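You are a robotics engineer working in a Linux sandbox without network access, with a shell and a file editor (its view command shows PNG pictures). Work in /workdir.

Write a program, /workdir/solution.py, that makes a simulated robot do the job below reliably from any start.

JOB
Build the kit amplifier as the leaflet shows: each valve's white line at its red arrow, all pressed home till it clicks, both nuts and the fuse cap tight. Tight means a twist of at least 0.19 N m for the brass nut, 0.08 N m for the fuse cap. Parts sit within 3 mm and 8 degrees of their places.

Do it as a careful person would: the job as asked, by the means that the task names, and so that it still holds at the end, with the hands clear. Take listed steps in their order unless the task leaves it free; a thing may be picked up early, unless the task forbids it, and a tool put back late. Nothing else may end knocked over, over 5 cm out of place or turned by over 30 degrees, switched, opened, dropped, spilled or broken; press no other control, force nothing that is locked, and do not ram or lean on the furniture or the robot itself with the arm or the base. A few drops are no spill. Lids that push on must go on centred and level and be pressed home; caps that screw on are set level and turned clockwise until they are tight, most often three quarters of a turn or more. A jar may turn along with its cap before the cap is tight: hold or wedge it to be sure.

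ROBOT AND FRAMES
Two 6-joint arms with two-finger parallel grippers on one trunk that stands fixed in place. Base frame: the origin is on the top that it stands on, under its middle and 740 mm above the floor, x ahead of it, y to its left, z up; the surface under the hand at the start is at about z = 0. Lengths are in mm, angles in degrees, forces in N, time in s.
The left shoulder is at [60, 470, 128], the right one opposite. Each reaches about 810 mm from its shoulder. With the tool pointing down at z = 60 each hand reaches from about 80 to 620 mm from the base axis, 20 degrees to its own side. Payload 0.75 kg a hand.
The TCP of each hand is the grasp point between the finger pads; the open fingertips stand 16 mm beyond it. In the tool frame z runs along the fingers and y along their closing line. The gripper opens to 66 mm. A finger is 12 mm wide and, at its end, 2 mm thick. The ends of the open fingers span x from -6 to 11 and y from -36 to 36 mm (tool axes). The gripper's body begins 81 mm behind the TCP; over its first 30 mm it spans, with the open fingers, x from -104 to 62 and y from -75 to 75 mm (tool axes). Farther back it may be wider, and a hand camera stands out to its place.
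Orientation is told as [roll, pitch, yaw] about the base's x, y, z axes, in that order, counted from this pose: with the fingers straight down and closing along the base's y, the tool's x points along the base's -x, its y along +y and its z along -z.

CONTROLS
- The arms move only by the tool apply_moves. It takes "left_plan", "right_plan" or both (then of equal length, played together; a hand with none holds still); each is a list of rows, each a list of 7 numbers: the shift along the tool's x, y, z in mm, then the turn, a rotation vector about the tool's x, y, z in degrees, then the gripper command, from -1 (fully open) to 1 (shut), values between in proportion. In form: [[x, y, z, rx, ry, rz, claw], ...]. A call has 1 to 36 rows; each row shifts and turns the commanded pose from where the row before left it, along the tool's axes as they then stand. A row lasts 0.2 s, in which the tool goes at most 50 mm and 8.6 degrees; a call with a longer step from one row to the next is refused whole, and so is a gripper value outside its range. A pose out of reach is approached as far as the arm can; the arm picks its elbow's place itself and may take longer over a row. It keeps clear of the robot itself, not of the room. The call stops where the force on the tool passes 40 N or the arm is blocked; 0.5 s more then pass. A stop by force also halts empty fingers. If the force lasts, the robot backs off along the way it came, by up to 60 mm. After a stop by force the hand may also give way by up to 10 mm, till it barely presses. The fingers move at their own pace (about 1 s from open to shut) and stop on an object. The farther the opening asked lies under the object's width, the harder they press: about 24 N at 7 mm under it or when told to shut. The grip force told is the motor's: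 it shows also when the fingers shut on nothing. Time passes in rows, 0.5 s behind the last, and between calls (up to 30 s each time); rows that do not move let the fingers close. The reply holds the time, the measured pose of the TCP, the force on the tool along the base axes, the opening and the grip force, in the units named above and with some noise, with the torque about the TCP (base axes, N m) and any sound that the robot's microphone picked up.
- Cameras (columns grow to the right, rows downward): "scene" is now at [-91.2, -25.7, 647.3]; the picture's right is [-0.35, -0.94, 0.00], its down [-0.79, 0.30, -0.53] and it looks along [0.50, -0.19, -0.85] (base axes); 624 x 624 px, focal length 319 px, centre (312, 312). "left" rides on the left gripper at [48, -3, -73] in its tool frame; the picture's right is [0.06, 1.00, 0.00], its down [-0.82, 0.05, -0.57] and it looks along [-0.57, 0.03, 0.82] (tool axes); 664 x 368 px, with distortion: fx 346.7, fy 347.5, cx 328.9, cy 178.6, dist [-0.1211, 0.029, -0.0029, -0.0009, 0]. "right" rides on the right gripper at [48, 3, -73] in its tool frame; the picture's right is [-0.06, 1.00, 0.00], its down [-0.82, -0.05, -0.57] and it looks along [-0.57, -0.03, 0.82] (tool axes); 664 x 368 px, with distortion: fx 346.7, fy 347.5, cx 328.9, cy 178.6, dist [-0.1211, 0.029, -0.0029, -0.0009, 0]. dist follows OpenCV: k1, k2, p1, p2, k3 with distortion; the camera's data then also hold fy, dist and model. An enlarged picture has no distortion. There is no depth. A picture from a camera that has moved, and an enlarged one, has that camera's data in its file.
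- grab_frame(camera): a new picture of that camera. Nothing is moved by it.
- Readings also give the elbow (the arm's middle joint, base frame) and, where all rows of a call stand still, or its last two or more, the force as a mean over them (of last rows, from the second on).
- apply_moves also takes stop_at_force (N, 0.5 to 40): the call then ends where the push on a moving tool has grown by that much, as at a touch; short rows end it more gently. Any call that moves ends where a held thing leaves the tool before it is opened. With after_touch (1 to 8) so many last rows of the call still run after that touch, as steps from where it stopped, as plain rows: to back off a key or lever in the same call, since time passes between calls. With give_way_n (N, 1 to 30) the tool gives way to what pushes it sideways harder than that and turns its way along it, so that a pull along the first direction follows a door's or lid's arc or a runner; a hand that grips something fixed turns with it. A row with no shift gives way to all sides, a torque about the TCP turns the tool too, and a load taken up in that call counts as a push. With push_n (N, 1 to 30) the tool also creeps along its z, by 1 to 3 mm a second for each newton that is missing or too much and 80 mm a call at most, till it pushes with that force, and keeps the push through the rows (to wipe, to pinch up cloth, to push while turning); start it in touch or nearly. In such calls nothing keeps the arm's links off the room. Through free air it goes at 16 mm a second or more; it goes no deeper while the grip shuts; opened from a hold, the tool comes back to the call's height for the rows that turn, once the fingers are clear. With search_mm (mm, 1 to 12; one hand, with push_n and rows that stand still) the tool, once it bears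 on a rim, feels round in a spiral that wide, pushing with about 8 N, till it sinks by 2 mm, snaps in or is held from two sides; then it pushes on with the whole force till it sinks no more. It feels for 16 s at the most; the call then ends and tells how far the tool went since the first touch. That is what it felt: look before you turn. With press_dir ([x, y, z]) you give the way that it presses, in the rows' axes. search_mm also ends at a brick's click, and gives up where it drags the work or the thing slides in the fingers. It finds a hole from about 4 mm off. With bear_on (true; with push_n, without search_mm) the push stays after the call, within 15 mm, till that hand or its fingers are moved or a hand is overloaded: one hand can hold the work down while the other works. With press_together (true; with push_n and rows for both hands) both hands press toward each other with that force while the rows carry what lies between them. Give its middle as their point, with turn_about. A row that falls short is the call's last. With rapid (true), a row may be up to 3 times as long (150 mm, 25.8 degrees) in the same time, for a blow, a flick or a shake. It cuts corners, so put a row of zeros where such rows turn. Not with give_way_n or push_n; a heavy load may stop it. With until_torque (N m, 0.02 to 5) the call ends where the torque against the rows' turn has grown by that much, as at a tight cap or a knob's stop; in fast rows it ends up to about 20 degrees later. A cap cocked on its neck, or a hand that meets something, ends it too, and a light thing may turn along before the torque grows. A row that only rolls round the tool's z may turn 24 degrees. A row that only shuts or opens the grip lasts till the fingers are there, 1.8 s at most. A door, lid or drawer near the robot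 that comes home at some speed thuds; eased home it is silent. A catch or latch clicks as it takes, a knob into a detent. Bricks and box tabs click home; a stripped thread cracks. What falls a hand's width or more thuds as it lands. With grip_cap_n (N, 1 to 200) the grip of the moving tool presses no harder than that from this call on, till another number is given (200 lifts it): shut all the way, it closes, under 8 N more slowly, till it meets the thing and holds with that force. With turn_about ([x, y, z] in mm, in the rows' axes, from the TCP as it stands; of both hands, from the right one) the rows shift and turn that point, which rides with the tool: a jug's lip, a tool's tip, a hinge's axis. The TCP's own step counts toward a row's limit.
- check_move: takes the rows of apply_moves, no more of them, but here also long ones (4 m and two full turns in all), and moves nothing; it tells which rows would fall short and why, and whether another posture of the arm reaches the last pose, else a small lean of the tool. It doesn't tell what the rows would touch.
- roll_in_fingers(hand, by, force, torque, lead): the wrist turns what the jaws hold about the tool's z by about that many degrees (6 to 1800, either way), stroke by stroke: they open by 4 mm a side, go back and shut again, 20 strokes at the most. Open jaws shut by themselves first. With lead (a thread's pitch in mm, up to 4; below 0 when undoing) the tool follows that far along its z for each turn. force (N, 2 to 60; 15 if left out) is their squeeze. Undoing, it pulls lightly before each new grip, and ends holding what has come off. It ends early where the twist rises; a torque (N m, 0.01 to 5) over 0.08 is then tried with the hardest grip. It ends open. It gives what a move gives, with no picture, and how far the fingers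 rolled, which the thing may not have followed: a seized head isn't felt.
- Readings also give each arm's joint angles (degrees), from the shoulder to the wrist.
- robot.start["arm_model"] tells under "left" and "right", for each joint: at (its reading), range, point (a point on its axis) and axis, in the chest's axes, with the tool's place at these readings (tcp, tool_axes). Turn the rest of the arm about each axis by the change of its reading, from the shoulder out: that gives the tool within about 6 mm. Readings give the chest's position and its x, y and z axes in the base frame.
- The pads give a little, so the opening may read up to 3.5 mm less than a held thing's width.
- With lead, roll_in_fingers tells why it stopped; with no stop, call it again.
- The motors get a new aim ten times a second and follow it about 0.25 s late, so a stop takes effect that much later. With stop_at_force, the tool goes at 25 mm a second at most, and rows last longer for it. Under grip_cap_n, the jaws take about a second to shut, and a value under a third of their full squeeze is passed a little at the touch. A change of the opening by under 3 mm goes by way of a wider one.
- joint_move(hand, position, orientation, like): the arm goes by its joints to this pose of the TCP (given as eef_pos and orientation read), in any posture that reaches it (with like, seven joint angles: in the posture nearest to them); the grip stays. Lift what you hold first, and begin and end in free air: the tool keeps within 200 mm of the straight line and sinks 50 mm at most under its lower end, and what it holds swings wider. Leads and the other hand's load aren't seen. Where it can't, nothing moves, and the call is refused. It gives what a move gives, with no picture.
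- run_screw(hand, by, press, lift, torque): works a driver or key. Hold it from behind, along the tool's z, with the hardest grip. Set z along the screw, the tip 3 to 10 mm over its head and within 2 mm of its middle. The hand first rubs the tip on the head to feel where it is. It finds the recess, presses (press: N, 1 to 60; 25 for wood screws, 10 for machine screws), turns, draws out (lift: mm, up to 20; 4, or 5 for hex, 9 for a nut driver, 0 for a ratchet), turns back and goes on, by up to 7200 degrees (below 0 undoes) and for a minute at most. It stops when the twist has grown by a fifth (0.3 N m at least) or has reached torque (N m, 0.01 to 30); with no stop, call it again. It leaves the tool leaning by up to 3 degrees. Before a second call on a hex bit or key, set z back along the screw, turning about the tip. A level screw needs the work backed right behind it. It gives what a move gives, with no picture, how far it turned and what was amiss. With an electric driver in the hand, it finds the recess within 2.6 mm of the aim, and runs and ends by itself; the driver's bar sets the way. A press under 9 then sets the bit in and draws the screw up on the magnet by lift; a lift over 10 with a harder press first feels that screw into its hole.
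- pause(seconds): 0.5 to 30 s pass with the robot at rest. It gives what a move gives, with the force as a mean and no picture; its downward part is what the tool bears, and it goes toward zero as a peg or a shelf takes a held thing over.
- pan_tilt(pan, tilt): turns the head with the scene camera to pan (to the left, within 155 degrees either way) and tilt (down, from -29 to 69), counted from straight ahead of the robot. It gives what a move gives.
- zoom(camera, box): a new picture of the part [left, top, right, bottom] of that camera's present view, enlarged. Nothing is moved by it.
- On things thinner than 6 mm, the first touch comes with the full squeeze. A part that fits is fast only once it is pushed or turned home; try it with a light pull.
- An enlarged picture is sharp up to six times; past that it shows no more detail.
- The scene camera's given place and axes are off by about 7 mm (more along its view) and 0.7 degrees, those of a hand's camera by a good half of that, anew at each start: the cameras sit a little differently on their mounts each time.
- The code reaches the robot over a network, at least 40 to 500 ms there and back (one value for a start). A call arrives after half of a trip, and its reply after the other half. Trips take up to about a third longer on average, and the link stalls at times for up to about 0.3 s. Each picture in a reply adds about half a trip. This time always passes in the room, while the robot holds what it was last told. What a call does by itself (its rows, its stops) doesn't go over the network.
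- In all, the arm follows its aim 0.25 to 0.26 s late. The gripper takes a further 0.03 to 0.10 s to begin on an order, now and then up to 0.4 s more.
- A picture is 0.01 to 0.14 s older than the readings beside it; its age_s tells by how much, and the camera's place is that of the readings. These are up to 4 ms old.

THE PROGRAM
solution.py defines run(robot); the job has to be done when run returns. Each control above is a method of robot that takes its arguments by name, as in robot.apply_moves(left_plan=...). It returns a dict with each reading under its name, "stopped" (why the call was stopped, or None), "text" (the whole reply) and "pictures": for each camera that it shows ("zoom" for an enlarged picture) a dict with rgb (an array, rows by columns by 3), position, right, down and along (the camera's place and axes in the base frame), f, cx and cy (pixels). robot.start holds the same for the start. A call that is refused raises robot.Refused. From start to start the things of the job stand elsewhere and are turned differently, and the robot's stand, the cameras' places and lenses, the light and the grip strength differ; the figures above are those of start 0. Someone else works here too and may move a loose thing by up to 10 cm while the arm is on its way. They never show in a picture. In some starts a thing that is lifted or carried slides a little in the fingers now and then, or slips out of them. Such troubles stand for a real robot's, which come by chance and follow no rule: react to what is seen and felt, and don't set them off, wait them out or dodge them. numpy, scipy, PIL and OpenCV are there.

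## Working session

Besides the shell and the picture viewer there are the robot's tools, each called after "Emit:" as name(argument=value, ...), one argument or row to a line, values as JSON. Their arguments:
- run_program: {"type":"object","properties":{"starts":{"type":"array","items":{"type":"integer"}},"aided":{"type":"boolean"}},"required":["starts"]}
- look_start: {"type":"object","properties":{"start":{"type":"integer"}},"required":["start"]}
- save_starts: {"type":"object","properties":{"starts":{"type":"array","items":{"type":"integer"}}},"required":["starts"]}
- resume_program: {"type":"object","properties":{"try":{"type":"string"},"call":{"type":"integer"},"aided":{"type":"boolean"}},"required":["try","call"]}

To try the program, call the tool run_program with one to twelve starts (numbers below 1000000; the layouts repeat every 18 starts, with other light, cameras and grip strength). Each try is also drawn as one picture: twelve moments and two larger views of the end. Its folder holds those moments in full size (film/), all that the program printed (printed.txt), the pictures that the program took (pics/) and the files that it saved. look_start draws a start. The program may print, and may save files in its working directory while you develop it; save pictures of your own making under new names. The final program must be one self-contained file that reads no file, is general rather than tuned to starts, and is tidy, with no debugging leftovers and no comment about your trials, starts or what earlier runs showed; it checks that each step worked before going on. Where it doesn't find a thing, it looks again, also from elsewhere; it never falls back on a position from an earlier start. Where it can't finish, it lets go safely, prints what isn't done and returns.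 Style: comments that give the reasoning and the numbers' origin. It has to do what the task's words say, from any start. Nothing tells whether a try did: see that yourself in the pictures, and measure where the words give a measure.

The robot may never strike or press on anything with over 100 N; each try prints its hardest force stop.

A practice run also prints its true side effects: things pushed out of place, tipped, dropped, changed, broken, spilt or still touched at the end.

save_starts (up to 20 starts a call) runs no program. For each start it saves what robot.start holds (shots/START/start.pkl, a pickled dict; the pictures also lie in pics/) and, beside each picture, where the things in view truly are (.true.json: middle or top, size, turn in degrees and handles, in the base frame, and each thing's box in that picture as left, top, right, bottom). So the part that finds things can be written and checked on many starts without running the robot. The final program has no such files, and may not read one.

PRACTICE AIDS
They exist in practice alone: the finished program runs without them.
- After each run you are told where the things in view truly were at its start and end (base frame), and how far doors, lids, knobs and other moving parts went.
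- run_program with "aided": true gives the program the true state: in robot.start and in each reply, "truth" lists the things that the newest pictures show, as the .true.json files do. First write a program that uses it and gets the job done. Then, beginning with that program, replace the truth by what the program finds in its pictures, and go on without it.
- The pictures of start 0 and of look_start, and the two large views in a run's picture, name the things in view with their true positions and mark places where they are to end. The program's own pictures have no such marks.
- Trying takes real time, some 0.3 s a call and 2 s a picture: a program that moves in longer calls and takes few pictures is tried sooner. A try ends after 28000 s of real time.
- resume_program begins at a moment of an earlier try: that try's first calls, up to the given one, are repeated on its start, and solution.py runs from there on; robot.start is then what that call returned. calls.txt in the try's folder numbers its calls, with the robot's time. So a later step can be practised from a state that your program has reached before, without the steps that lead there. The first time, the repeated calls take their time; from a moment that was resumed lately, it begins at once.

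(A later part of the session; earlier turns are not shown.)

```bash
cd /workdir; cat > solution.py <<'EOF'
import numpy as np
def run(robot):
    r = robot.zoom(camera="scene", box=[225,100,415,290]); print(r['text'])
    r = robot.zoom(camera="scene", box=[230,115,334,219])
    r = robot.zoom(camera="scene", box=[240,160,344,264])
    r = robot.zoom(camera="scene", box=[250,255,415,420])
    r = robot.zoom(camera="scene", box=[340,180,500,340])
    r = robot.zoom(camera="scene", box=[130,265,290,425])
    r = robot.zoom(camera="right", box=[160,150,520,368]); 
    for k,v in r['pictures'].items(): print(k,{a:(b.shape if hasattr(b,'shape') and b.size>20 else b) for a,b in v.items()})
    r = robot.zoom(camera="right", box=[190,160,320,240])
    r = robot.zoom(camera="right", box=[310,160,440,240])
    r = robot.zoom(camera="right", box=[175,230,315,315])
    r = robot.zoom(camera="right", box=[310,230,480,315])
    r = robot.zoom(camera="right", box=[160,300,340,368])
    r = robot.zoom(camera="right", box=[320,300,520,368])
    print([m for m in dir(robot) if not m.startswith('_')])
EOF
python3 - <<'EOF'
import json
for s in range(18):
    d=json.load(open(f'/workdir/shots/{s}/pics/000_scene.true.json'))
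    print('start',s)
    for t in d['things']:
        print('   ',t['name'],t['centre'],t['size'],t['yaw'],t['tilt'],t['foot_top_z'], '' if 'box' in t else 'NOBOX')
EOF
```

```text
start 0
    amplifier chassis [218.0, -177.0, 54.0] [324.0, 194.0, 108.0] 2.0 0 [0.0, 108.0] 
    output transformer [380.0, 12.0, 22.0] [52.0, 52.0, 44.0] -87.0 0 [0.0, 44.0] 
    output transformer [463.0, 97.0, 22.0] [52.0, 52.0, 44.0] 137.0 0 [0.0, 44.0] 
    fuse [310.0, -571.0, 20.0] [6.0, 6.0, 32.0] -90.0 0 [4.0, 36.0] NOBOX
    brass nut [249.0, -5.0, 7.0] [24.0, 24.0, 13.0] 37.0 0 [0.0, 13.0] 
    brass nut [121.0, 102.0, 7.0] [24.0, 24.0, 13.0] 0.0 0 [0.0, 13.0] 
    plug-in capacitor [493.0, 181.0, 29.0] [28.0, 28.0, 58.0] -6.0 0 [0.0, 58.0] 
    plug-in capacitor [156.0, -23.0, 29.0] [28.0, 28.0, 58.0] -178.0 0 [0.0, 58.0] 
    rectifier valve [435.0, -365.0, 51.0] [37.0, 37.0, 102.0] 53.0 0 [0.0, 102.0] 
    small valve [306.0, -335.0, 29.0] [21.0, 21.0, 57.0] 123.0 0 [0.0, 57.0] 
    small valve [358.0, -515.0, 19.0] [21.0, 21.0, 57.0] -20.0 63 [-5.0, 43.0] 
    valve shield [363.0, -315.0, 24.0] [27.0, 27.0, 48.0] 83.0 0 [0.0, 48.0] 
    valve shield [176.0, -310.0, 24.0] [27.0, 27.0, 48.0] 86.0 0 [0.0, 48.0] 
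    power valve [451.0, -423.0, 48.0] [32.0, 32.0, 95.0] 0.0 0 [0.0, 95.0] 
    power valve [517.0, -609.0, 48.0] [32.0, 32.0, 95.0] 44.0 0 [0.0, 95.0] 
    fuse cap [207.0, -534.0, 15.0] [22.0, 22.0, 30.0] -130.0 0 [0.0, 30.0] 
start 1
    amplifier chassis [215.0, -124.0, 54.0] [324.0, 194.0, 108.0] -79.0 0 [0.0, 108.0] 
    output transformer [374.0, 289.0, 22.0] [52.0, 52.0, 44.0] 96.0 0 [0.0, 44.0] 
    output transformer [444.0, 17.0, 22.0] [52.0, 52.0, 44.0] -101.0 0 [0.0, 44.0] 
    fuse [310.0, -471.0, 20.0] [6.0, 6.0, 32.0] -90.0 0 [4.0, 36.0] NOBOX
    brass nut [129.0, 82.0, 7.0] [24.0, 24.0, 13.0] -86.0 0 [0.0, 13.0] 
    brass nut [140.0, 129.0, 7.0] [24.0, 24.0, 13.0] 63.0 0 [0.0, 13.0] 
    plug-in capacitor [448.0, 134.0, 29.0] [28.0, 28.0, 58.0] -46.0 0 [0.0, 58.0] 
    plug-in capacitor [518.0, 142.0, 29.0] [28.0, 28.0, 58.0] 120.0 0 [0.0, 58.0] 
    rectifier valve [479.0, -404.0, 18.0] [37.0, 37.0, 102.0] 107.0 87 [-6.0, 41.0] 
    small valve [279.0, -357.0, 29.0] [21.0, 21.0, 57.0] -63.0 0 [0.0, 57.0] 
    small valve [310.0, -405.0, 37.0] [21.0, 21.0, 57.0] -60.0 0 [9.0, 66.0] 
    valve shield [405.0, -135.0, 24.0] [27.0, 27.0, 48.0] -105.0 0 [0.0, 48.0] 
    valve shield [332.0, -569.0, 24.0] [27.0, 27.0, 48.0] 45.0 0 [0.0, 48.0] 
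    power valve [388.0, -245.0, 48.0] [32.0, 32.0, 95.0] -3.0 0 [0.0, 95.0] 
    power valve [395.0, -471.0, 53.0] [32.0, 32.0, 95.0] -125.0 0 [6.0, 101.0] 
    fuse cap [200.0, -397.0, 15.0] [22.0, 22.0, 30.0] -47.0 0 [0.0, 30.0] 
start 2
    amplifier chassis [310.0, -20.0, 54.0] [324.0, 194.0, 108.0] -90.0 0 [0.0, 108.0] 
    output transformer [376.0, 278.0, 22.0] [52.0, 52.0, 44.0] -59.0 0 [0.0, 44.0] 
    output transformer [113.0, 209.0, 22.0] [52.0, 52.0, 44.0] 153.0 0 [0.0, 44.0] 
    fuse [310.0, -371.0, 20.0] [6.0, 6.0, 32.0] -90.0 0 [4.0, 36.0] NOBOX
    brass nut [65.0, 111.0, 7.0] [24.0, 24.0, 13.0] 123.0 0 [0.0, 13.0] 
    brass nut [262.0, 213.0, 7.0] [24.0, 24.0, 13.0] 99.0 0 [0.0, 13.0] 
    plug-in capacitor [144.0, -84.0, 29.0] [28.0, 28.0, 58.0] 170.0 0 [0.0, 58.0] 
    plug-in capacitor [242.0, 329.0, 29.0] [28.0, 28.0, 58.0] -170.0 0 [0.0, 58.0] 
    rectifier valve [322.0, -277.0, 33.0] [37.0, 37.0, 102.0] 65.0 82 [1.0, 65.0] 
    small valve [310.0, -239.0, 37.0] [21.0, 21.0, 57.0] -110.0 0 [9.0, 66.0] 
    small valve [249.0, -389.0, 11.0] [21.0, 21.0, 57.0] 71.0 90 [-3.0, 24.0] 
    valve shield [128.0, -188.0, 24.0] [27.0, 27.0, 48.0] 150.0 0 [0.0, 48.0] 
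    valve shield [491.0, -212.0, 24.0] [27.0, 27.0, 48.0] 40.0 0 [0.0, 48.0] 
    power valve [517.0, -281.0, 48.0] [32.0, 32.0, 95.0] -46.0 0 [0.0, 95.0] 
    power valve [536.0, -388.0, 48.0] [32.0, 32.0, 95.0] 64.0 0 [0.0, 95.0] 
    fuse cap [138.0, -238.0, 15.0] [22.0, 22.0, 30.0] -160.0 0 [0.0, 30.0] 
start 3
    amplifier chassis [310.0, -20.0, 54.0] [324.0, 194.0, 108.0] -90.0 0 [0.0, 108.0] 
    output transformer [509.0, 338.0, 22.0] [52.0, 52.0, 44.0] -163.0 0 [0.0, 44.0] 
    output transformer [63.0, 165.0, 22.0] [52.0, 52.0, 44.0] -34.0 0 [0.0, 44.0] 
    brass nut [113.0, 34.0, 7.0] [24.0, 24.0, 13.0] -71.0 0 [0.0, 13.0] 
    brass nut [173.0, 163.0, 7.0] [24.0, 24.0, 13.0] -39.0 0 [0.0, 13.0] 
    plug-in capacitor [159.0, 212.0, 29.0] [28.0, 28.0, 58.0] 13.0 0 [0.0, 58.0] 
    plug-in capacitor [102.0, 255.0, 29.0] [28.0, 28.0, 58.0] 73.0 0 [0.0, 58.0] 
    rectifier valve [447.0, -355.0, 51.0] [37.0, 37.0, 102.0] 40.0 0 [0.0, 102.0] 
    small valve [356.0, -199.0, 10.0] [21.0, 21.0, 57.0] 78.0 90 [-4.0, 25.0] 
    small valve [310.0, -305.0, 37.0] [21.0, 21.0, 57.0] -60.0 0 [9.0, 66.0] 
    valve shield [237.0, -240.0, 24.0] [27.0, 27.0, 48.0] -137.0 0 [0.0, 48.0] 
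    valve shield [395.0, -465.0, 24.0] [27.0, 27.0, 48.0] -176.0 0 [0.0, 48.0] 
    power valve [560.0, -259.0, 48.0] [32.0, 32.0, 95.0] -20.0 0 [0.0, 95.0] 
    power valve [476.0, -469.0, 48.0] [32.0, 32.0, 95.0] 108.0 0 [0.0, 95.0] 
    fuse cap [151.0, -246.0, 15.0] [22.0, 22.0, 30.0] -22.0 0 [0.0, 30.0] 
    pointer knob [385.0, 196.0, 10.0] [28.0, 28.0, 19.0] -158.0 0 [0.0, 19.0] 
start 4
    amplifier chassis [267.0, -21.0, 54.0] [324.0, 194.0, 108.0] -87.0 0 [0.0, 108.0] 
    output transformer [150.0, 235.0, 22.0] [52.0, 52.0, 44.0] 34.0 0 [0.0, 44.0] 
    output transformer [273.0, 344.0, 22.0] [52.0, 52.0, 44.0] -172.0 0 [0.0, 44.0] 
    brass nut [119.0, 55.0, 7.0] [24.0, 24.0, 13.0] 57.0 0 [0.0, 13.0] 
    brass nut [182.0, 322.0, 7.0] [24.0, 24.0, 13.0] 150.0 0 [0.0, 13.0] 
    plug-in capacitor [93.0, -94.0, 29.0] [28.0, 28.0, 58.0] -128.0 0 [0.0, 58.0] 
    plug-in capacitor [321.0, 193.0, 29.0] [28.0, 28.0, 58.0] -64.0 0 [0.0, 58.0] 
    rectifier valve [440.0, -292.0, 18.0] [37.0, 37.0, 102.0] 91.0 87 [-6.0, 41.0] 
    small valve [260.0, -239.0, 37.0] [21.0, 21.0, 57.0] -110.0 0 [9.0, 66.0] 
    small valve [260.0, -305.0, 37.0] [21.0, 21.0, 57.0] -60.0 0 [9.0, 66.0] 
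    valve shield [408.0, 9.0, 24.0] [27.0, 27.0, 48.0] 56.0 0 [0.0, 48.0] 
    valve shield [228.0, -448.0, 24.0] [27.0, 27.0, 48.0] -38.0 0 [0.0, 48.0] 
    power valve [345.0, -239.0, 53.0] [32.0, 32.0, 95.0] -65.0 0 [6.0, 101.0] 
    power valve [185.0, -347.0, 48.0] [32.0, 32.0, 95.0] 69.0 0 [0.0, 95.0] 
    fuse cap [-9.0, -243.0, 15.0] [22.0, 22.0, 30.0] -33.0 0 [0.0, 30.0] 
    pointer knob [335.0, 277.0, 10.0] [28.0, 28.0, 19.0] 149.0 0 [0.0, 19.0] 
start 5
    amplifier chassis [267.0, -23.0, 54.0] [324.0, 194.0, 108.0] -16.0 0 [0.0, 108.0] 
    output transformer [376.0, 413.0, 22.0] [52.0, 52.0, 44.0] 87.0 0 [0.0, 44.0] 
    output transformer [498.0, 314.0, 22.0] [52.0, 52.0, 44.0] -55.0 0 [0.0, 44.0] 
    fuse [310.0, -371.0, 20.0] [6.0, 6.0, 32.0] -90.0 0 [4.0, 36.0] NOBOX
    brass nut [105.0, 147.0, 7.0] [24.0, 24.0, 13.0] 110.0 0 [0.0, 13.0] 
    brass nut [24.0, 256.0, 7.0] [24.0, 24.0, 13.0] -72.0 0 [0.0, 13.0] 
    plug-in capacitor [370.0, 202.0, 29.0] [28.0, 28.0, 58.0] 106.0 0 [0.0, 58.0] 
    plug-in capacitor [504.0, 180.0, 29.0] [28.0, 28.0, 58.0] 114.0 0 [0.0, 58.0] 
    rectifier valve [434.0, -320.0, 51.0] [37.0, 37.0, 102.0] -172.0 0 [0.0, 102.0] 
    small valve [283.0, -183.0, 10.0] [21.0, 21.0, 57.0] 99.0 90 [-2.0, 22.0] 
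    small valve [358.0, -329.0, 19.0] [21.0, 21.0, 57.0] 50.0 63 [-6.0, 44.0] 
    valve shield [208.0, -496.0, 24.0] [27.0, 27.0, 48.0] -101.0 0 [0.0, 48.0] 
    valve shield [48.0, -275.0, 24.0] [27.0, 27.0, 48.0] -87.0 0 [0.0, 48.0] 
    power valve [344.0, -177.0, 15.0] [32.0, 32.0, 95.0] -121.0 91 [-7.0, 38.0] 
    power valve [490.0, -450.0, 48.0] [32.0, 32.0, 95.0] -53.0 0 [0.0, 95.0] 
    fuse cap [194.0, -290.0, 15.0] [22.0, 22.0, 30.0] -13.0 0 [0.0, 30.0] 
start 6
    amplifier chassis [250.0, -67.0, 54.0] [324.0, 194.0, 108.0] -88.0 0 [0.0, 108.0] 
    output transformer [424.0, 224.0, 22.0] [52.0, 52.0, 44.0] 126.0 0 [0.0, 44.0] 
    output transformer [330.0, 169.0, 22.0] [52.0, 52.0, 44.0] -29.0 0 [0.0, 44.0] 
    brass nut [169.0, 138.0, 7.0] [24.0, 24.0, 13.0] 31.0 0 [0.0, 13.0] 
    brass nut [169.0, 232.0, 7.0] [24.0, 24.0, 13.0] 28.0 0 [0.0, 13.0] 
    plug-in capacitor [399.0, 94.0, 29.0] [28.0, 28.0, 58.0] -31.0 0 [0.0, 58.0] 
    plug-in capacitor [89.0, 130.0, 29.0] [28.0, 28.0, 58.0] 55.0 0 [0.0, 58.0] 
    rectifier valve [498.0, -351.0, 51.0] [37.0, 37.0, 102.0] 13.0 0 [0.0, 102.0] 
    small valve [260.0, -289.0, 37.0] [21.0, 21.0, 57.0] -110.0 0 [9.0, 66.0] 
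    small valve [308.0, -379.0, 19.0] [21.0, 21.0, 57.0] -120.0 63 [-7.0, 45.0] 
    valve shield [146.0, -369.0, 24.0] [27.0, 27.0, 48.0] -102.0 0 [0.0, 48.0] 
    valve shield [4.0, -130.0, 24.0] [27.0, 27.0, 48.0] -120.0 0 [0.0, 48.0] 
    power valve [412.0, -335.0, 48.0] [32.0, 32.0, 95.0] 58.0 0 [0.0, 95.0] 
    power valve [296.0, -501.0, 48.0] [32.0, 32.0, 95.0] -153.0 0 [0.0, 95.0] 
    fuse cap [209.0, -486.0, 15.0] [22.0, 22.0, 30.0] -76.0 0 [0.0, 30.0] 
    pointer knob [89.0, 326.0, 10.0] [28.0, 28.0, 19.0] 43.0 0 [0.0, 19.0] 
start 7
    amplifier chassis [303.0, -8.0, 54.0] [324.0, 194.0, 108.0] -90.0 0 [0.0, 108.0] 
    output transformer [93.0, 88.0, 22.0] [52.0, 52.0, 44.0] 91.0 0 [0.0, 44.0] 
    output transformer [512.0, 348.0, 22.0] [52.0, 52.0, 44.0] -40.0 0 [0.0, 44.0] 
    fuse [310.0, -371.0, 20.0] [6.0, 6.0, 32.0] -90.0 0 [4.0, 36.0] NOBOX
    brass nut [54.0, 147.0, 7.0] [24.0, 24.0, 13.0] -82.0 0 [0.0, 13.0] 
    brass nut [205.0, 210.0, 7.0] [24.0, 24.0, 13.0] 98.0 0 [0.0, 13.0] 
    plug-in capacitor [117.0, 9.0, 29.0] [28.0, 28.0, 58.0] -94.0 0 [0.0, 58.0] 
    plug-in capacitor [227.0, 386.0, 29.0] [28.0, 28.0, 58.0] 114.0 0 [0.0, 58.0] 
    rectifier valve [525.0, -282.0, 51.0] [37.0, 37.0, 102.0] -23.0 0 [0.0, 102.0] 
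    small valve [285.0, -205.0, 29.0] [21.0, 21.0, 57.0] 179.0 0 [0.0, 57.0] 
    small valve [357.0, -267.0, 19.0] [21.0, 21.0, 57.0] -4.0 64 [-5.0, 42.0] 
    valve shield [206.0, -451.0, 24.0] [27.0, 27.0, 48.0] 43.0 0 [0.0, 48.0] 
    valve shield [449.0, -127.0, 24.0] [27.0, 27.0, 48.0] 16.0 0 [0.0, 48.0] 
    power valve [455.0, -229.0, 48.0] [32.0, 32.0, 95.0] 177.0 0 [0.0, 95.0] 
    power valve [395.0, -371.0, 53.0] [32.0, 32.0, 95.0] -125.0 0 [6.0, 101.0] 
    fuse cap [217.0, -332.0, 15.0] [22.0, 22.0, 30.0] -54.0 0 [0.0, 30.0] 
start 8
    amplifier chassis [333.0, -22.0, 54.0] [324.0, 194.0, 108.0] -92.0 0 [0.0, 108.0] 
    output transformer [103.0, 87.0, 22.0] [52.0, 52.0, 44.0] 35.0 0 [0.0, 44.0] 
    output transformer [387.0, 202.0, 22.0] [52.0, 52.0, 44.0] 96.0 0 [0.0, 44.0] 
    brass nut [181.0, 75.0, 7.0] [24.0, 24.0, 13.0] 20.0 0 [0.0, 13.0] 
    brass nut [68.0, 212.0, 7.0] [24.0, 24.0, 13.0] 92.0 0 [0.0, 13.0] 
    plug-in capacitor [408.0, 330.0, 29.0] [28.0, 28.0, 58.0] -147.0 0 [0.0, 58.0] 
    plug-in capacitor [162.0, 338.0, 14.0] [28.0, 28.0, 58.0] -155.0 90 [-6.0, 34.0] 
    rectifier valve [497.0, -326.0, 51.0] [37.0, 37.0, 102.0] 0.0 0 [0.0, 102.0] 
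    small valve [310.0, -239.0, 37.0] [21.0, 21.0, 57.0] -110.0 0 [9.0, 66.0] 
    small valve [364.0, -314.0, 29.0] [21.0, 21.0, 57.0] -146.0 0 [0.0, 57.0] 
    valve shield [139.0, -28.0, 24.0] [27.0, 27.0, 48.0] 173.0 0 [0.0, 48.0] 
    valve shield [266.0, -435.0, 24.0] [27.0, 27.0, 48.0] -157.0 0 [0.0, 48.0] 
    power valve [395.0, -239.0, 53.0] [32.0, 32.0, 95.0] -65.0 0 [6.0, 101.0] 
    power valve [432.0, -408.0, 48.0] [32.0, 32.0, 95.0] 96.0 0 [0.0, 95.0] 
    fuse cap [156.0, -364.0, 15.0] [22.0, 22.0, 30.0] -104.0 0 [0.0, 30.0] 
    pointer knob [551.0, 224.0, 10.0] [28.0, 28.0, 19.0] -18.0 0 [0.0, 19.0] 
start 9
    amplifier chassis [310.0, -70.0, 54.0] [324.0, 194.0, 108.0] -90.0 0 [0.0, 108.0] 
    output transformer [37.0, 200.0, 22.0] [52.0, 52.0, 44.0] -52.0 0 [0.0, 44.0] 
    output transformer [170.0, -100.0, 22.0] [52.0, 52.0, 44.0] -1.0 0 [0.0, 44.0] 
    fuse [310.0, -421.0, 20.0] [6.0, 6.0, 32.0] -90.0 0 [4.0, 36.0] NOBOX
    brass nut [81.0, -3.0, 7.0] [24.0, 24.0, 13.0] -164.0 0 [0.0, 13.0] 
    brass nut [374.0, 163.0, 7.0] [24.0, 24.0, 13.0] 66.0 0 [0.0, 13.0] 
    plug-in capacitor [460.0, 50.0, 29.0] [28.0, 28.0, 58.0] -106.0 0 [0.0, 58.0] 
    plug-in capacitor [457.0, -164.0, 29.0] [28.0, 28.0, 58.0] -48.0 0 [0.0, 58.0] 
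    rectifier valve [528.0, -367.0, 51.0] [37.0, 37.0, 102.0] 145.0 0 [0.0, 102.0] 
    small valve [310.0, -289.0, 37.0] [21.0, 21.0, 57.0] -110.0 0 [9.0, 66.0] 
    small valve [310.0, -355.0, 37.0] [21.0, 21.0, 57.0] -60.0 0 [9.0, 66.0] 
    valve shield [455.0, -286.0, 24.0] [27.0, 27.0, 48.0] 53.0 0 [0.0, 48.0] 
    valve shield [422.0, -504.0, 24.0] [27.0, 27.0, 48.0] 82.0 0 [0.0, 48.0] 
    power valve [357.0, -277.0, 48.0] [32.0, 32.0, 95.0] 129.0 0 [0.0, 95.0] 
    power valve [473.0, -471.0, 48.0] [32.0, 32.0, 95.0] -9.0 0 [0.0, 95.0] 
    fuse cap [197.0, -424.0, 15.0] [22.0, 22.0, 30.0] 117.0 0 [0.0, 30.0] 
start 10
    amplifier chassis [285.0, -74.0, 54.0] [324.0, 194.0, 108.0] -99.0 0 [0.0, 108.0] 
    output transformer [370.0, 245.0, 22.0] [52.0, 52.0, 44.0] 110.0 0 [0.0, 44.0] 
    output transformer [298.0, 392.0, 22.0] [52.0, 52.0, 44.0] 79.0 0 [0.0, 44.0] 
    brass nut [113.0, 119.0, 7.0] [24.0, 24.0, 13.0] -152.0 0 [0.0, 13.0] 
    brass nut [4.0, 167.0, 7.0] [24.0, 24.0, 13.0] 58.0 0 [0.0, 13.0] 
    plug-in capacitor [203.0, 267.0, 29.0] [28.0, 28.0, 58.0] -124.0 0 [0.0, 58.0] 
    plug-in capacitor [509.0, 138.0, 29.0] [28.0, 28.0, 58.0] 14.0 0 [0.0, 58.0] 
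    rectifier valve [345.0, -355.0, 57.0] [37.0, 37.0, 102.0] -75.0 0 [6.0, 108.0] 
    small valve [260.0, -289.0, 37.0] [21.0, 21.0, 57.0] -110.0 0 [9.0, 66.0] 
    small valve [105.0, -238.0, 29.0] [21.0, 21.0, 57.0] -79.0 0 [0.0, 57.0] 
    valve shield [89.0, -360.0, 24.0] [27.0, 27.0, 48.0] -140.0 0 [0.0, 48.0] 
    valve shield [298.0, -480.0, 24.0] [27.0, 27.0, 48.0] -113.0 0 [0.0, 48.0] 
    power valve [410.0, -309.0, 48.0] [32.0, 32.0, 95.0] -6.0 0 [0.0, 95.0] 
    power valve [457.0, -437.0, 48.0] [32.0, 32.0, 95.0] 33.0 0 [0.0, 95.0] 
    fuse cap [178.0, -389.0, 15.0] [22.0, 22.0, 30.0] 78.0 0 [0.0, 30.0] 
    pointer knob [395.0, 162.0, 10.0] [28.0, 28.0, 19.0] 22.0 0 [0.0, 19.0] 
start 11
    amplifier chassis [211.0, -126.0, 54.0] [324.0, 194.0, 108.0] 86.0 0 [0.0, 108.0] 
    output transformer [409.0, 32.0, 22.0] [52.0, 52.0, 44.0] -64.0 0 [0.0, 44.0] 
    output transformer [393.0, 124.0, 22.0] [52.0, 52.0, 44.0] -128.0 0 [0.0, 44.0] 
    brass nut [70.0, 78.0, 7.0] [24.0, 24.0, 13.0] 91.0 0 [0.0, 13.0] 
    brass nut [118.0, 84.0, 7.0] [24.0, 24.0, 13.0] 149.0 0 [0.0, 13.0] 
    plug-in capacitor [113.0, 230.0, 29.0] [28.0, 28.0, 58.0] 74.0 0 [0.0, 58.0] 
    plug-in capacitor [334.0, 303.0, 29.0] [28.0, 28.0, 58.0] 43.0 0 [0.0, 58.0] 
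    rectifier valve [395.0, -405.0, 57.0] [37.0, 37.0, 102.0] -75.0 0 [6.0, 108.0] 
    small valve [253.0, -333.0, 29.0] [21.0, 21.0, 57.0] 67.0 0 [0.0, 57.0] 
    small valve [349.0, -447.0, 10.0] [21.0, 21.0, 57.0] -161.0 90 [-4.0, 25.0] 
    valve shield [366.0, -200.0, 24.0] [27.0, 27.0, 48.0] -133.0 0 [0.0, 48.0] 
    valve shield [432.0, -238.0, 24.0] [27.0, 27.0, 48.0] -70.0 0 [0.0, 48.0] 
    power valve [395.0, -339.0, 53.0] [32.0, 32.0, 95.0] -65.0 0 [6.0, 101.0] 
    power valve [565.0, -407.0, 48.0] [32.0, 32.0, 95.0] -93.0 0 [0.0, 95.0] 
    fuse cap [135.0, -575.0, 15.0] [22.0, 22.0, 30.0] 28.0 0 [0.0, 30.0] 
    pointer knob [219.0, 186.0, 10.0] [28.0, 28.0, 19.0] -153.0 0 [0.0, 19.0] 
start 12
    amplifier chassis [219.0, -170.0, 54.0] [324.0, 194.0, 108.0] -178.0 0 [0.0, 108.0] 
    output transformer [406.0, 74.0, 22.0] [52.0, 52.0, 44.0] -143.0 0 [0.0, 44.0] 
    output transformer [332.0, 302.0, 22.0] [52.0, 52.0, 44.0] -27.0 0 [0.0, 44.0] 
    brass nut [193.0, 79.0, 7.0] [24.0, 24.0, 13.0] 59.0 0 [0.0, 13.0] 
    brass nut [91.0, 201.0, 7.0] [24.0, 24.0, 13.0] -21.0 0 [0.0, 13.0] 
    plug-in capacitor [387.0, -31.0, 29.0] [28.0, 28.0, 58.0] 77.0 0 [0.0, 58.0] 
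    plug-in capacitor [108.0, 252.0, 29.0] [28.0, 28.0, 58.0] -77.0 0 [0.0, 58.0] 
    rectifier valve [483.0, -382.0, 18.0] [37.0, 37.0, 102.0] -71.0 87 [-6.0, 41.0] 
    small valve [416.0, -252.0, 29.0] [21.0, 21.0, 57.0] -166.0 0 [0.0, 57.0] 
    small valve [310.0, -405.0, 37.0] [21.0, 21.0, 57.0] -60.0 0 [9.0, 66.0] 
    valve shield [320.0, 9.0, 24.0] [27.0, 27.0, 48.0] -107.0 0 [0.0, 48.0] 
    valve shield [179.0, -354.0, 24.0] [27.0, 27.0, 48.0] 52.0 0 [0.0, 48.0] 
    power valve [493.0, -330.0, 15.0] [32.0, 32.0, 95.0] -92.0 91 [-4.0, 34.0] 
    power valve [435.0, -478.0, 48.0] [32.0, 32.0, 95.0] -117.0 0 [0.0, 95.0] 
    fuse cap [179.0, -445.0, 15.0] [22.0, 22.0, 30.0] 178.0 0 [0.0, 30.0] 
    pointer knob [399.0, 258.0, 10.0] [28.0, 28.0, 19.0] -166.0 0 [0.0, 19.0] 
start 13
    amplifier chassis [297.0, -33.0, 54.0] [324.0, 194.0, 108.0] -87.0 0 [0.0, 108.0] 
    output transformer [445.0, 49.0, 22.0] [52.0, 52.0, 44.0] -88.0 0 [0.0, 44.0] 
    output transformer [263.0, 360.0, 22.0] [52.0, 52.0, 44.0] 131.0 0 [0.0, 44.0] 
    fuse [310.0, -371.0, 20.0] [6.0, 6.0, 32.0] -90.0 0 [4.0, 36.0] NOBOX
    brass nut [217.0, 183.0, 7.0] [24.0, 24.0, 13.0] 82.0 0 [0.0, 13.0] 
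    brass nut [21.0, 191.0, 7.0] [24.0, 24.0, 13.0] 67.0 0 [0.0, 13.0] 
    plug-in capacitor [99.0, 13.0, 29.0] [28.0, 28.0, 58.0] 29.0 0 [0.0, 58.0] 
    plug-in capacitor [392.0, 246.0, 29.0] [28.0, 28.0, 58.0] 142.0 0 [0.0, 58.0] 
    rectifier valve [475.0, -280.0, 51.0] [37.0, 37.0, 102.0] 38.0 0 [0.0, 102.0] 
    small valve [310.0, -239.0, 37.0] [21.0, 21.0, 57.0] -110.0 0 [9.0, 66.0] 
    small valve [235.0, -317.0, 29.0] [21.0, 21.0, 57.0] 117.0 0 [0.0, 57.0] 
    valve shield [84.0, -205.0, 24.0] [27.0, 27.0, 48.0] 20.0 0 [0.0, 48.0] 
    valve shield [148.0, -119.0, 24.0] [27.0, 27.0, 48.0] -60.0 0 [0.0, 48.0] 
    power valve [457.0, -192.0, 48.0] [32.0, 32.0, 95.0] -70.0 0 [0.0, 95.0] 
    power valve [536.0, -384.0, 48.0] [32.0, 32.0, 95.0] 126.0 0 [0.0, 95.0] 
    fuse cap [256.0, -397.0, 15.0] [22.0, 22.0, 30.0] -94.0 0 [0.0, 30.0] 
start 14
    amplifier chassis [310.0, -70.0, 54.0] [324.0, 194.0, 108.0] -90.0 0 [0.0, 108.0] 
    output transformer [123.0, -109.0, 22.0] [52.0, 52.0, 44.0] 43.0 0 [0.0, 44.0] 
    output transformer [414.0, 222.0, 22.0] [52.0, 52.0, 44.0] -45.0 0 [0.0, 44.0] 
    brass nut [109.0, -19.0, 7.0] [24.0, 24.0, 13.0] 168.0 0 [0.0, 13.0] 
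    brass nut [186.0, 162.0, 7.0] [24.0, 24.0, 13.0] -63.0 0 [0.0, 13.0] 
    plug-in capacitor [120.0, 116.0, 29.0] [28.0, 28.0, 58.0] -69.0 0 [0.0, 58.0] 
    plug-in capacitor [92.0, 175.0, 29.0] [28.0, 28.0, 58.0] -84.0 0 [0.0, 58.0] 
    rectifier valve [546.0, -289.0, 51.0] [37.0, 37.0, 102.0] 102.0 0 [0.0, 102.0] 
    small valve [310.0, -289.0, 37.0] [21.0, 21.0, 57.0] -110.0 0 [9.0, 66.0] 
    small valve [310.0, -355.0, 37.0] [21.0, 21.0, 57.0] -60.0 0 [9.0, 66.0] 
    valve shield [230.0, -522.0, 24.0] [27.0, 27.0, 48.0] -7.0 0 [0.0, 48.0] 
    valve shield [168.0, -329.0, 24.0] [27.0, 27.0, 48.0] -151.0 0 [0.0, 48.0] 
    power valve [359.0, -272.0, 48.0] [32.0, 32.0, 95.0] -117.0 0 [0.0, 95.0] 
    power valve [466.0, -480.0, 48.0] [32.0, 32.0, 95.0] 115.0 0 [0.0, 95.0] 
    fuse cap [173.0, -413.0, 15.0] [22.0, 22.0, 30.0] 48.0 0 [0.0, 30.0] 
    pointer knob [212.0, 231.0, 10.0] [28.0, 28.0, 19.0] -84.0 0 [0.0, 19.0] 
start 15
    amplifier chassis [320.0, -4.0, 54.0] [324.0, 194.0, 108.0] -90.0 0 [0.0, 108.0] 
    output transformer [136.0, 78.0, 22.0] [52.0, 52.0, 44.0] 140.0 0 [0.0, 44.0] 
    output transformer [426.0, 244.0, 22.0] [52.0, 52.0, 44.0] 45.0 0 [0.0, 44.0] 
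    fuse [310.0, -371.0, 20.0] [6.0, 6.0, 32.0] -90.0 0 [4.0, 36.0] NOBOX
    brass nut [220.0, 204.0, 7.0] [24.0, 24.0, 13.0] -95.0 0 [0.0, 13.0] 
    brass nut [81.0, 251.0, 7.0] [24.0, 24.0, 13.0] -87.0 0 [0.0, 13.0] 
    plug-in capacitor [462.0, -69.0, 29.0] [28.0, 28.0, 58.0] -168.0 0 [0.0, 58.0] 
    plug-in capacitor [57.0, 304.0, 29.0] [28.0, 28.0, 58.0] -31.0 0 [0.0, 58.0] 
    rectifier valve [481.0, -298.0, 18.0] [37.0, 37.0, 102.0] 95.0 87 [-10.0, 45.0] 
    small valve [164.0, -138.0, 29.0] [21.0, 21.0, 57.0] 64.0 0 [0.0, 57.0] 
    small valve [256.0, -378.0, 11.0] [21.0, 21.0, 57.0] 102.0 90 [0.0, 21.0] 
    valve shield [236.0, -414.0, 24.0] [27.0, 27.0, 48.0] -140.0 0 [0.0, 48.0] 
    valve shield [122.0, -209.0, 24.0] [27.0, 27.0, 48.0] 18.0 0 [0.0, 48.0] 
    power valve [395.0, -239.0, 53.0] [32.0, 32.0, 95.0] -65.0 0 [6.0, 101.0] 
    power valve [446.0, -420.0, 48.0] [32.0, 32.0, 95.0] -164.0 0 [0.0, 95.0] 
    fuse cap [44.0, -314.0, 15.0] [22.0, 22.0, 30.0] -151.0 0 [0.0, 30.0] 
start 16
    amplifier chassis [259.0, -37.0, 54.0] [324.0, 194.0, 108.0] -2.0 0 [0.0, 108.0] 
    output transformer [290.0, 350.0, 22.0] [52.0, 52.0, 44.0] -149.0 0 [0.0, 44.0] 
    output transformer [97.0, 230.0, 22.0] [52.0, 52.0, 44.0] 165.0 0 [0.0, 44.0] 
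    fuse [310.0, -371.0, 20.0] [6.0, 6.0, 32.0] -90.0 0 [4.0, 36.0] NOBOX
    brass nut [244.0, 114.0, 7.0] [24.0, 24.0, 13.0] -109.0 0 [0.0, 13.0] 
    brass nut [202.0, 181.0, 7.0] [24.0, 24.0, 13.0] -61.0 0 [0.0, 13.0] 
    plug-in capacitor [435.0, 165.0, 29.0] [28.0, 28.0, 58.0] -17.0 0 [0.0, 58.0] 
    plug-in capacitor [363.0, 416.0, 29.0] [28.0, 28.0, 58.0] -169.0 0 [0.0, 58.0] 
    rectifier valve [395.0, -305.0, 57.0] [37.0, 37.0, 102.0] -75.0 0 [6.0, 108.0] 
    small valve [194.0, -223.0, 29.0] [21.0, 21.0, 57.0] -49.0 0 [0.0, 57.0] 
    small valve [286.0, -180.0, 29.0] [21.0, 21.0, 57.0] 83.0 0 [0.0, 57.0] 
    valve shield [87.0, -288.0, 24.0] [27.0, 27.0, 48.0] -125.0 0 [0.0, 48.0] 
    valve shield [206.0, -497.0, 24.0] [27.0, 27.0, 48.0] 7.0 0 [0.0, 48.0] 
    power valve [352.0, -181.0, 48.0] [32.0, 32.0, 95.0] -24.0 0 [0.0, 95.0] 
    power valve [474.0, -355.0, 48.0] [32.0, 32.0, 95.0] -24.0 0 [0.0, 95.0] 
    fuse cap [273.0, -453.0, 15.0] [22.0, 22.0, 30.0] 178.0 0 [0.0, 30.0] 
start 17
    amplifier chassis [296.0, -81.0, 54.0] [324.0, 194.0, 108.0] 5.0 0 [0.0, 108.0] 
    output transformer [257.0, 123.0, 22.0] [52.0, 52.0, 44.0] 92.0 0 [0.0, 44.0] 
    output transformer [419.0, 107.0, 22.0] [52.0, 52.0, 44.0] 138.0 0 [0.0, 44.0] 
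    brass nut [113.0, 83.0, 7.0] [24.0, 24.0, 13.0] 107.0 0 [0.0, 13.0] 
    brass nut [190.0, 72.0, 7.0] [24.0, 24.0, 13.0] -51.0 0 [0.0, 13.0] 
    plug-in capacitor [245.0, 290.0, 29.0] [28.0, 28.0, 58.0] -62.0 0 [0.0, 58.0] 
    plug-in capacitor [330.0, 78.0, 29.0] [28.0, 28.0, 58.0] -63.0 0 [0.0, 58.0] 
    rectifier valve [434.0, -306.0, 51.0] [37.0, 37.0, 102.0] 174.0 0 [0.0, 102.0] 
    small valve [310.0, -239.0, 37.0] [21.0, 21.0, 57.0] -110.0 0 [9.0, 66.0] 
    small valve [310.0, -305.0, 37.0] [21.0, 21.0, 57.0] -60.0 0 [9.0, 66.0] 
    valve shield [167.0, -271.0, 24.0] [27.0, 27.0, 48.0] -62.0 0 [0.0, 48.0] 
    valve shield [259.0, -277.0, 24.0] [27.0, 27.0, 48.0] 79.0 0 [0.0, 48.0] 
    power valve [493.0, -344.0, 48.0] [32.0, 32.0, 95.0] 7.0 0 [0.0, 95.0] 
    power valve [355.0, -394.0, 48.0] [32.0, 32.0, 95.0] 102.0 0 [0.0, 95.0] 
    fuse cap [259.0, -410.0, 15.0] [22.0, 22.0, 30.0] -80.0 0 [0.0, 30.0] 
    pointer knob [437.0, 316.0, 10.0] [28.0, 28.0, 19.0] 3.0 0 [0.0, 19.0] 
```

Emit:
run_program(
  starts=[0],
  aided=true,
)

```text
start 0: the program ran to its end; ended at 3 s after 13 calls; force stops 0; side effects: none; picture: runs/002_start0/film.png
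truly, at the start (base frame, mm): amplifier chassis middle [218.0, -177.0, 54.0], turned 2.0 degrees; output transformer middle [380.0, 12.0, 22.0], turned -87.0 degrees; output transformer middle [463.0, 97.0, 22.0], turned 137.0 degrees; fuse middle [310.0, -571.0, 20.0], turned -90.0 degrees; brass nut middle [249.0, -5.0, 7.0], turned 37.0 degrees; brass nut middle [121.0, 102.0, 7.0], turned 0.0 degrees; plug-in capacitor middle [493.0, 181.0, 29.0], turned -6.0 degrees; plug-in capacitor middle [156.0, -23.0, 29.0], turned -178.0 degrees; rectifier valve middle [435.0, -365.0, 51.0], turned 53.0 degrees; small valve middle [306.0, -335.0, 29.0], turned 123.0 degrees; small valve middle [358.0, -515.0, 19.0], turned -20.0 degrees; valve shield middle [363.0, -315.0, 24.0], turned 83.0 degrees; valve shield middle [176.0, -310.0, 24.0], turned 86.0 degrees; power valve middle [451.0, -423.0, 48.0], turned 0.0 degrees; power valve middle [517.0, -609.0, 48.0], turned 44.0 degrees; fuse cap middle [207.0, -534.0, 15.0], turned -130.0 degrees
truly, at the end (base frame, mm): amplifier chassis middle [218.0, -177.0, 54.0], turned 2.0 degrees; output transformer middle [380.0, 12.0, 22.0], turned -87.0 degrees; output transformer middle [463.0, 97.0, 22.0], turned 137.0 degrees; fuse middle [310.0, -571.0, 20.0], turned -90.0 degrees; brass nut middle [249.0, -5.0, 7.0], turned 37.0 degrees; brass nut middle [121.0, 102.0, 7.0], turned 0.0 degrees; plug-in capacitor middle [493.0, 181.0, 29.0], turned -6.0 degrees; plug-in capacitor middle [156.0, -23.0, 29.0], turned -178.0 degrees; rectifier valve middle [435.0, -365.0, 51.0], turned 53.0 degrees; small valve middle [306.0, -335.0, 29.0], turned 123.0 degrees; small valve middle [358.0, -515.0, 19.0], turned -20.0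 degrees; valve shield middle [363.0, -315.0, 24.0], turned 83.0 degrees; valve shield middle [176.0, -310.0, 24.0], turned 86.0 degrees; power valve middle [451.0, -423.0, 48.0], turned 0.0 degrees; power valve middle [517.0, -609.0, 48.0], turned 44.0 degrees; fuse cap middle [207.0, -534.0, 15.0], turned -130.0 degrees
3.28 times; it has an f, cx and cy of its own
zoom {'position': array([ 239. , -302.3,  389.3]), 'right': array([ 0.0563,  0.9983, -0.0086]), 'down': array([ 0.8256, -0.0417,  0.5626]), 'along': array([ 0.5613, -0.0387, -0.8267]), 'f': 547.5, 'cx': 311.1, 'cy': 46.2, 'age_s': 0.045, 'rgb': (370, 664, 3)}
['Refused', 'start']
```

```bash
cd /workdir; ls -R runs; cat runs/002_start0/printed.txt; cat runs/002_start0/calls.txt; python3 -c "
from PIL import Image
import glob
for f in sorted(glob.glob('runs/002_start0/pics/*.png')): print(f, Image.open(f).size)"
```

```text
runs:
002_start0

runs/002_start0:
calls.txt
film
film.png
pics
printed.txt
solution.py

runs/002_start0/film:
00_0s.png
01_0s.png
02_0s.png
03_0s.png
04_0s.png
05_0s.png
06_3s.png
07_3s.png
08_3s.png
09_3s.png
10_3s.png
11_3s.png

runs/002_start0/pics:
000_left.json
000_left.png
000_right.json
000_right.png
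000_scene.json
000_scene.png
001_zoom.json
001_zoom.png
002_zoom.json
002_zoom.png
003_zoom.json
003_zoom.png
004_zoom.json
004_zoom.png
005_zoom.json
005_zoom.png
006_zoom.json
006_zoom.png
007_zoom.json
007_zoom.png
008_zoom.json
008_zoom.png
009_zoom.json
009_zoom.png
010_zoom.json
010_zoom.png
011_zoom.json
011_zoom.png
012_zoom.json
012_zoom.png
013_zoom.json
013_zoom.png
3.28 times; it has an f, cx and cy of its own
zoom {'position': array([ 239. , -302.3,  389.3]), 'right': array([ 0.0563,  0.9983, -0.0086]), 'down': array([ 0.8256, -0.0417,  0.5626]), 'along': array([ 0.5613, -0.0387, -0.8267]), 'f': 547.5, 'cx': 311.1, 'cy': 46.2, 'age_s': 0.045, 'rgb': (370, 664, 3)}
['Refused', 'start']
1 0.1 s zoom
2 0.4 s zoom
3 0.6 s zoom
4 0.9 s zoom
5 1.1 s zoom
6 1.3 s zoom
7 1.6 s zoom
8 1.8 s zoom
9 2.1 s zoom
10 2.3 s zoom
11 2.5 s zoom
12 2.8 s zoom
13 3.0 s zoom
runs/002_start0/pics/000_left.png (664, 368)
runs/002_start0/pics/000_right.png (664, 368)
runs/002_start0/pics/000_scene.png (624, 624)
runs/002_start0/pics/001_zoom.png (624, 624)
runs/002_start0/pics/002_zoom.png (624, 624)
runs/002_start0/pics/003_zoom.png (624, 624)
runs/002_start0/pics/004_zoom.png (624, 624)
runs/002_start0/pics/005_zoom.png (624, 624)
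runs/002_start0/pics/006_zoom.png (624, 624)
runs/002_start0/pics/007_zoom.png (664, 370)
runs/002_start0/pics/008_zoom.png (664, 370)
runs/002_start0/pics/009_zoom.png (664, 370)
runs/002_start0/pics/010_zoom.png (664, 370)
runs/002_start0/pics/011_zoom.png (664, 370)
runs/002_start0/pics/012_zoom.png (664, 370)
runs/002_start0/pics/013_zoom.png (664, 370)
```

View /workdir/runs/002_start0/pics/001_zoom.png

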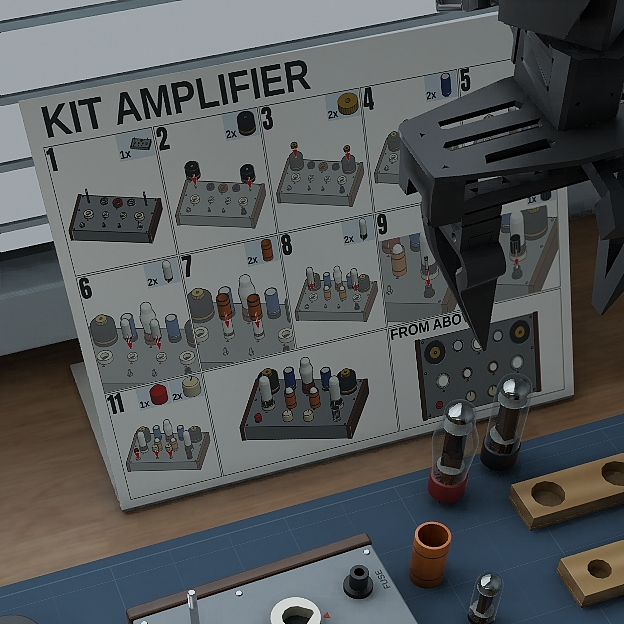

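View /workdir/runs/002_start0/pics/004_zoom.png

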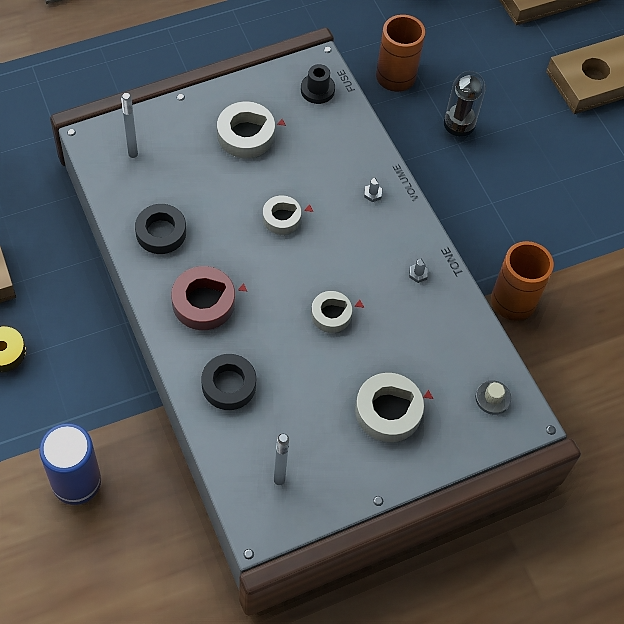

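View /workdir/runs/002_start0/pics/005_zoom.png

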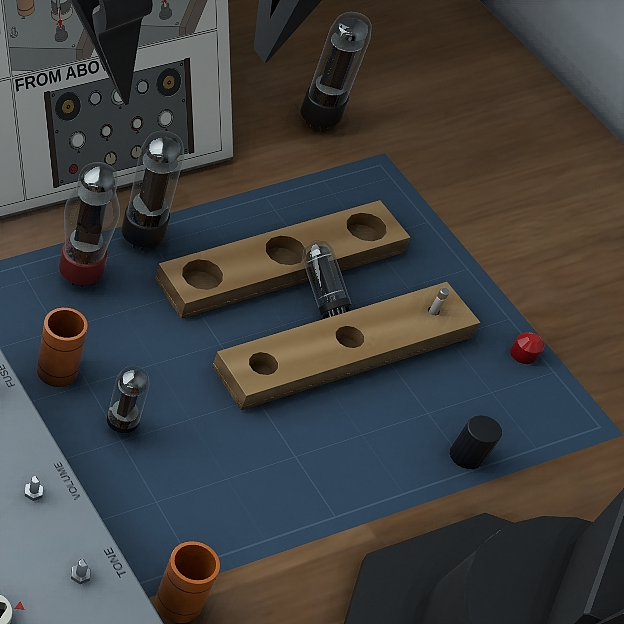

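View /workdir/runs/002_start0/pics/006_zoom.png

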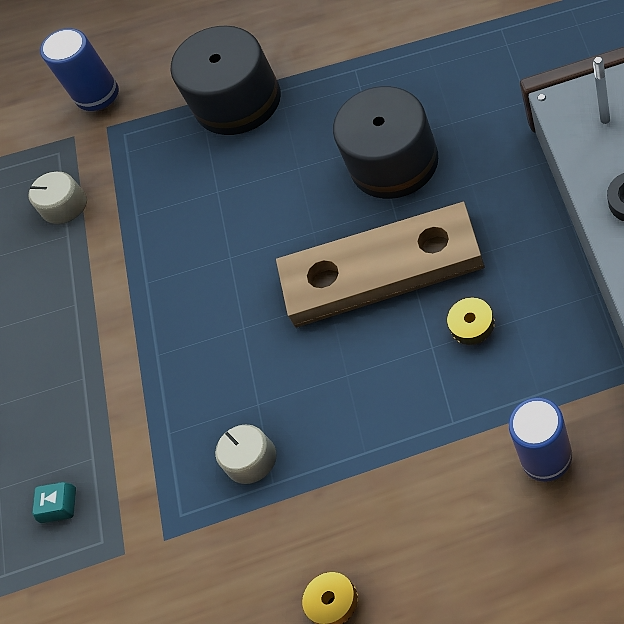

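```bash
cd /workdir; mkdir -p tmp; python3 -c "
from PIL import Image
ims=[Image.open(f'runs/002_start0/pics/{i:03d}_zoom.png').rotate(180) for i in (13,12,11,10,9,8)]
W=Image.new('RGB',(664*2,370*3))
for i,im in enumerate(ims): W.paste(im,((i%2)*664,(i//2)*370))
W.save('tmp/a.png')"
```

```text
(no output)
```

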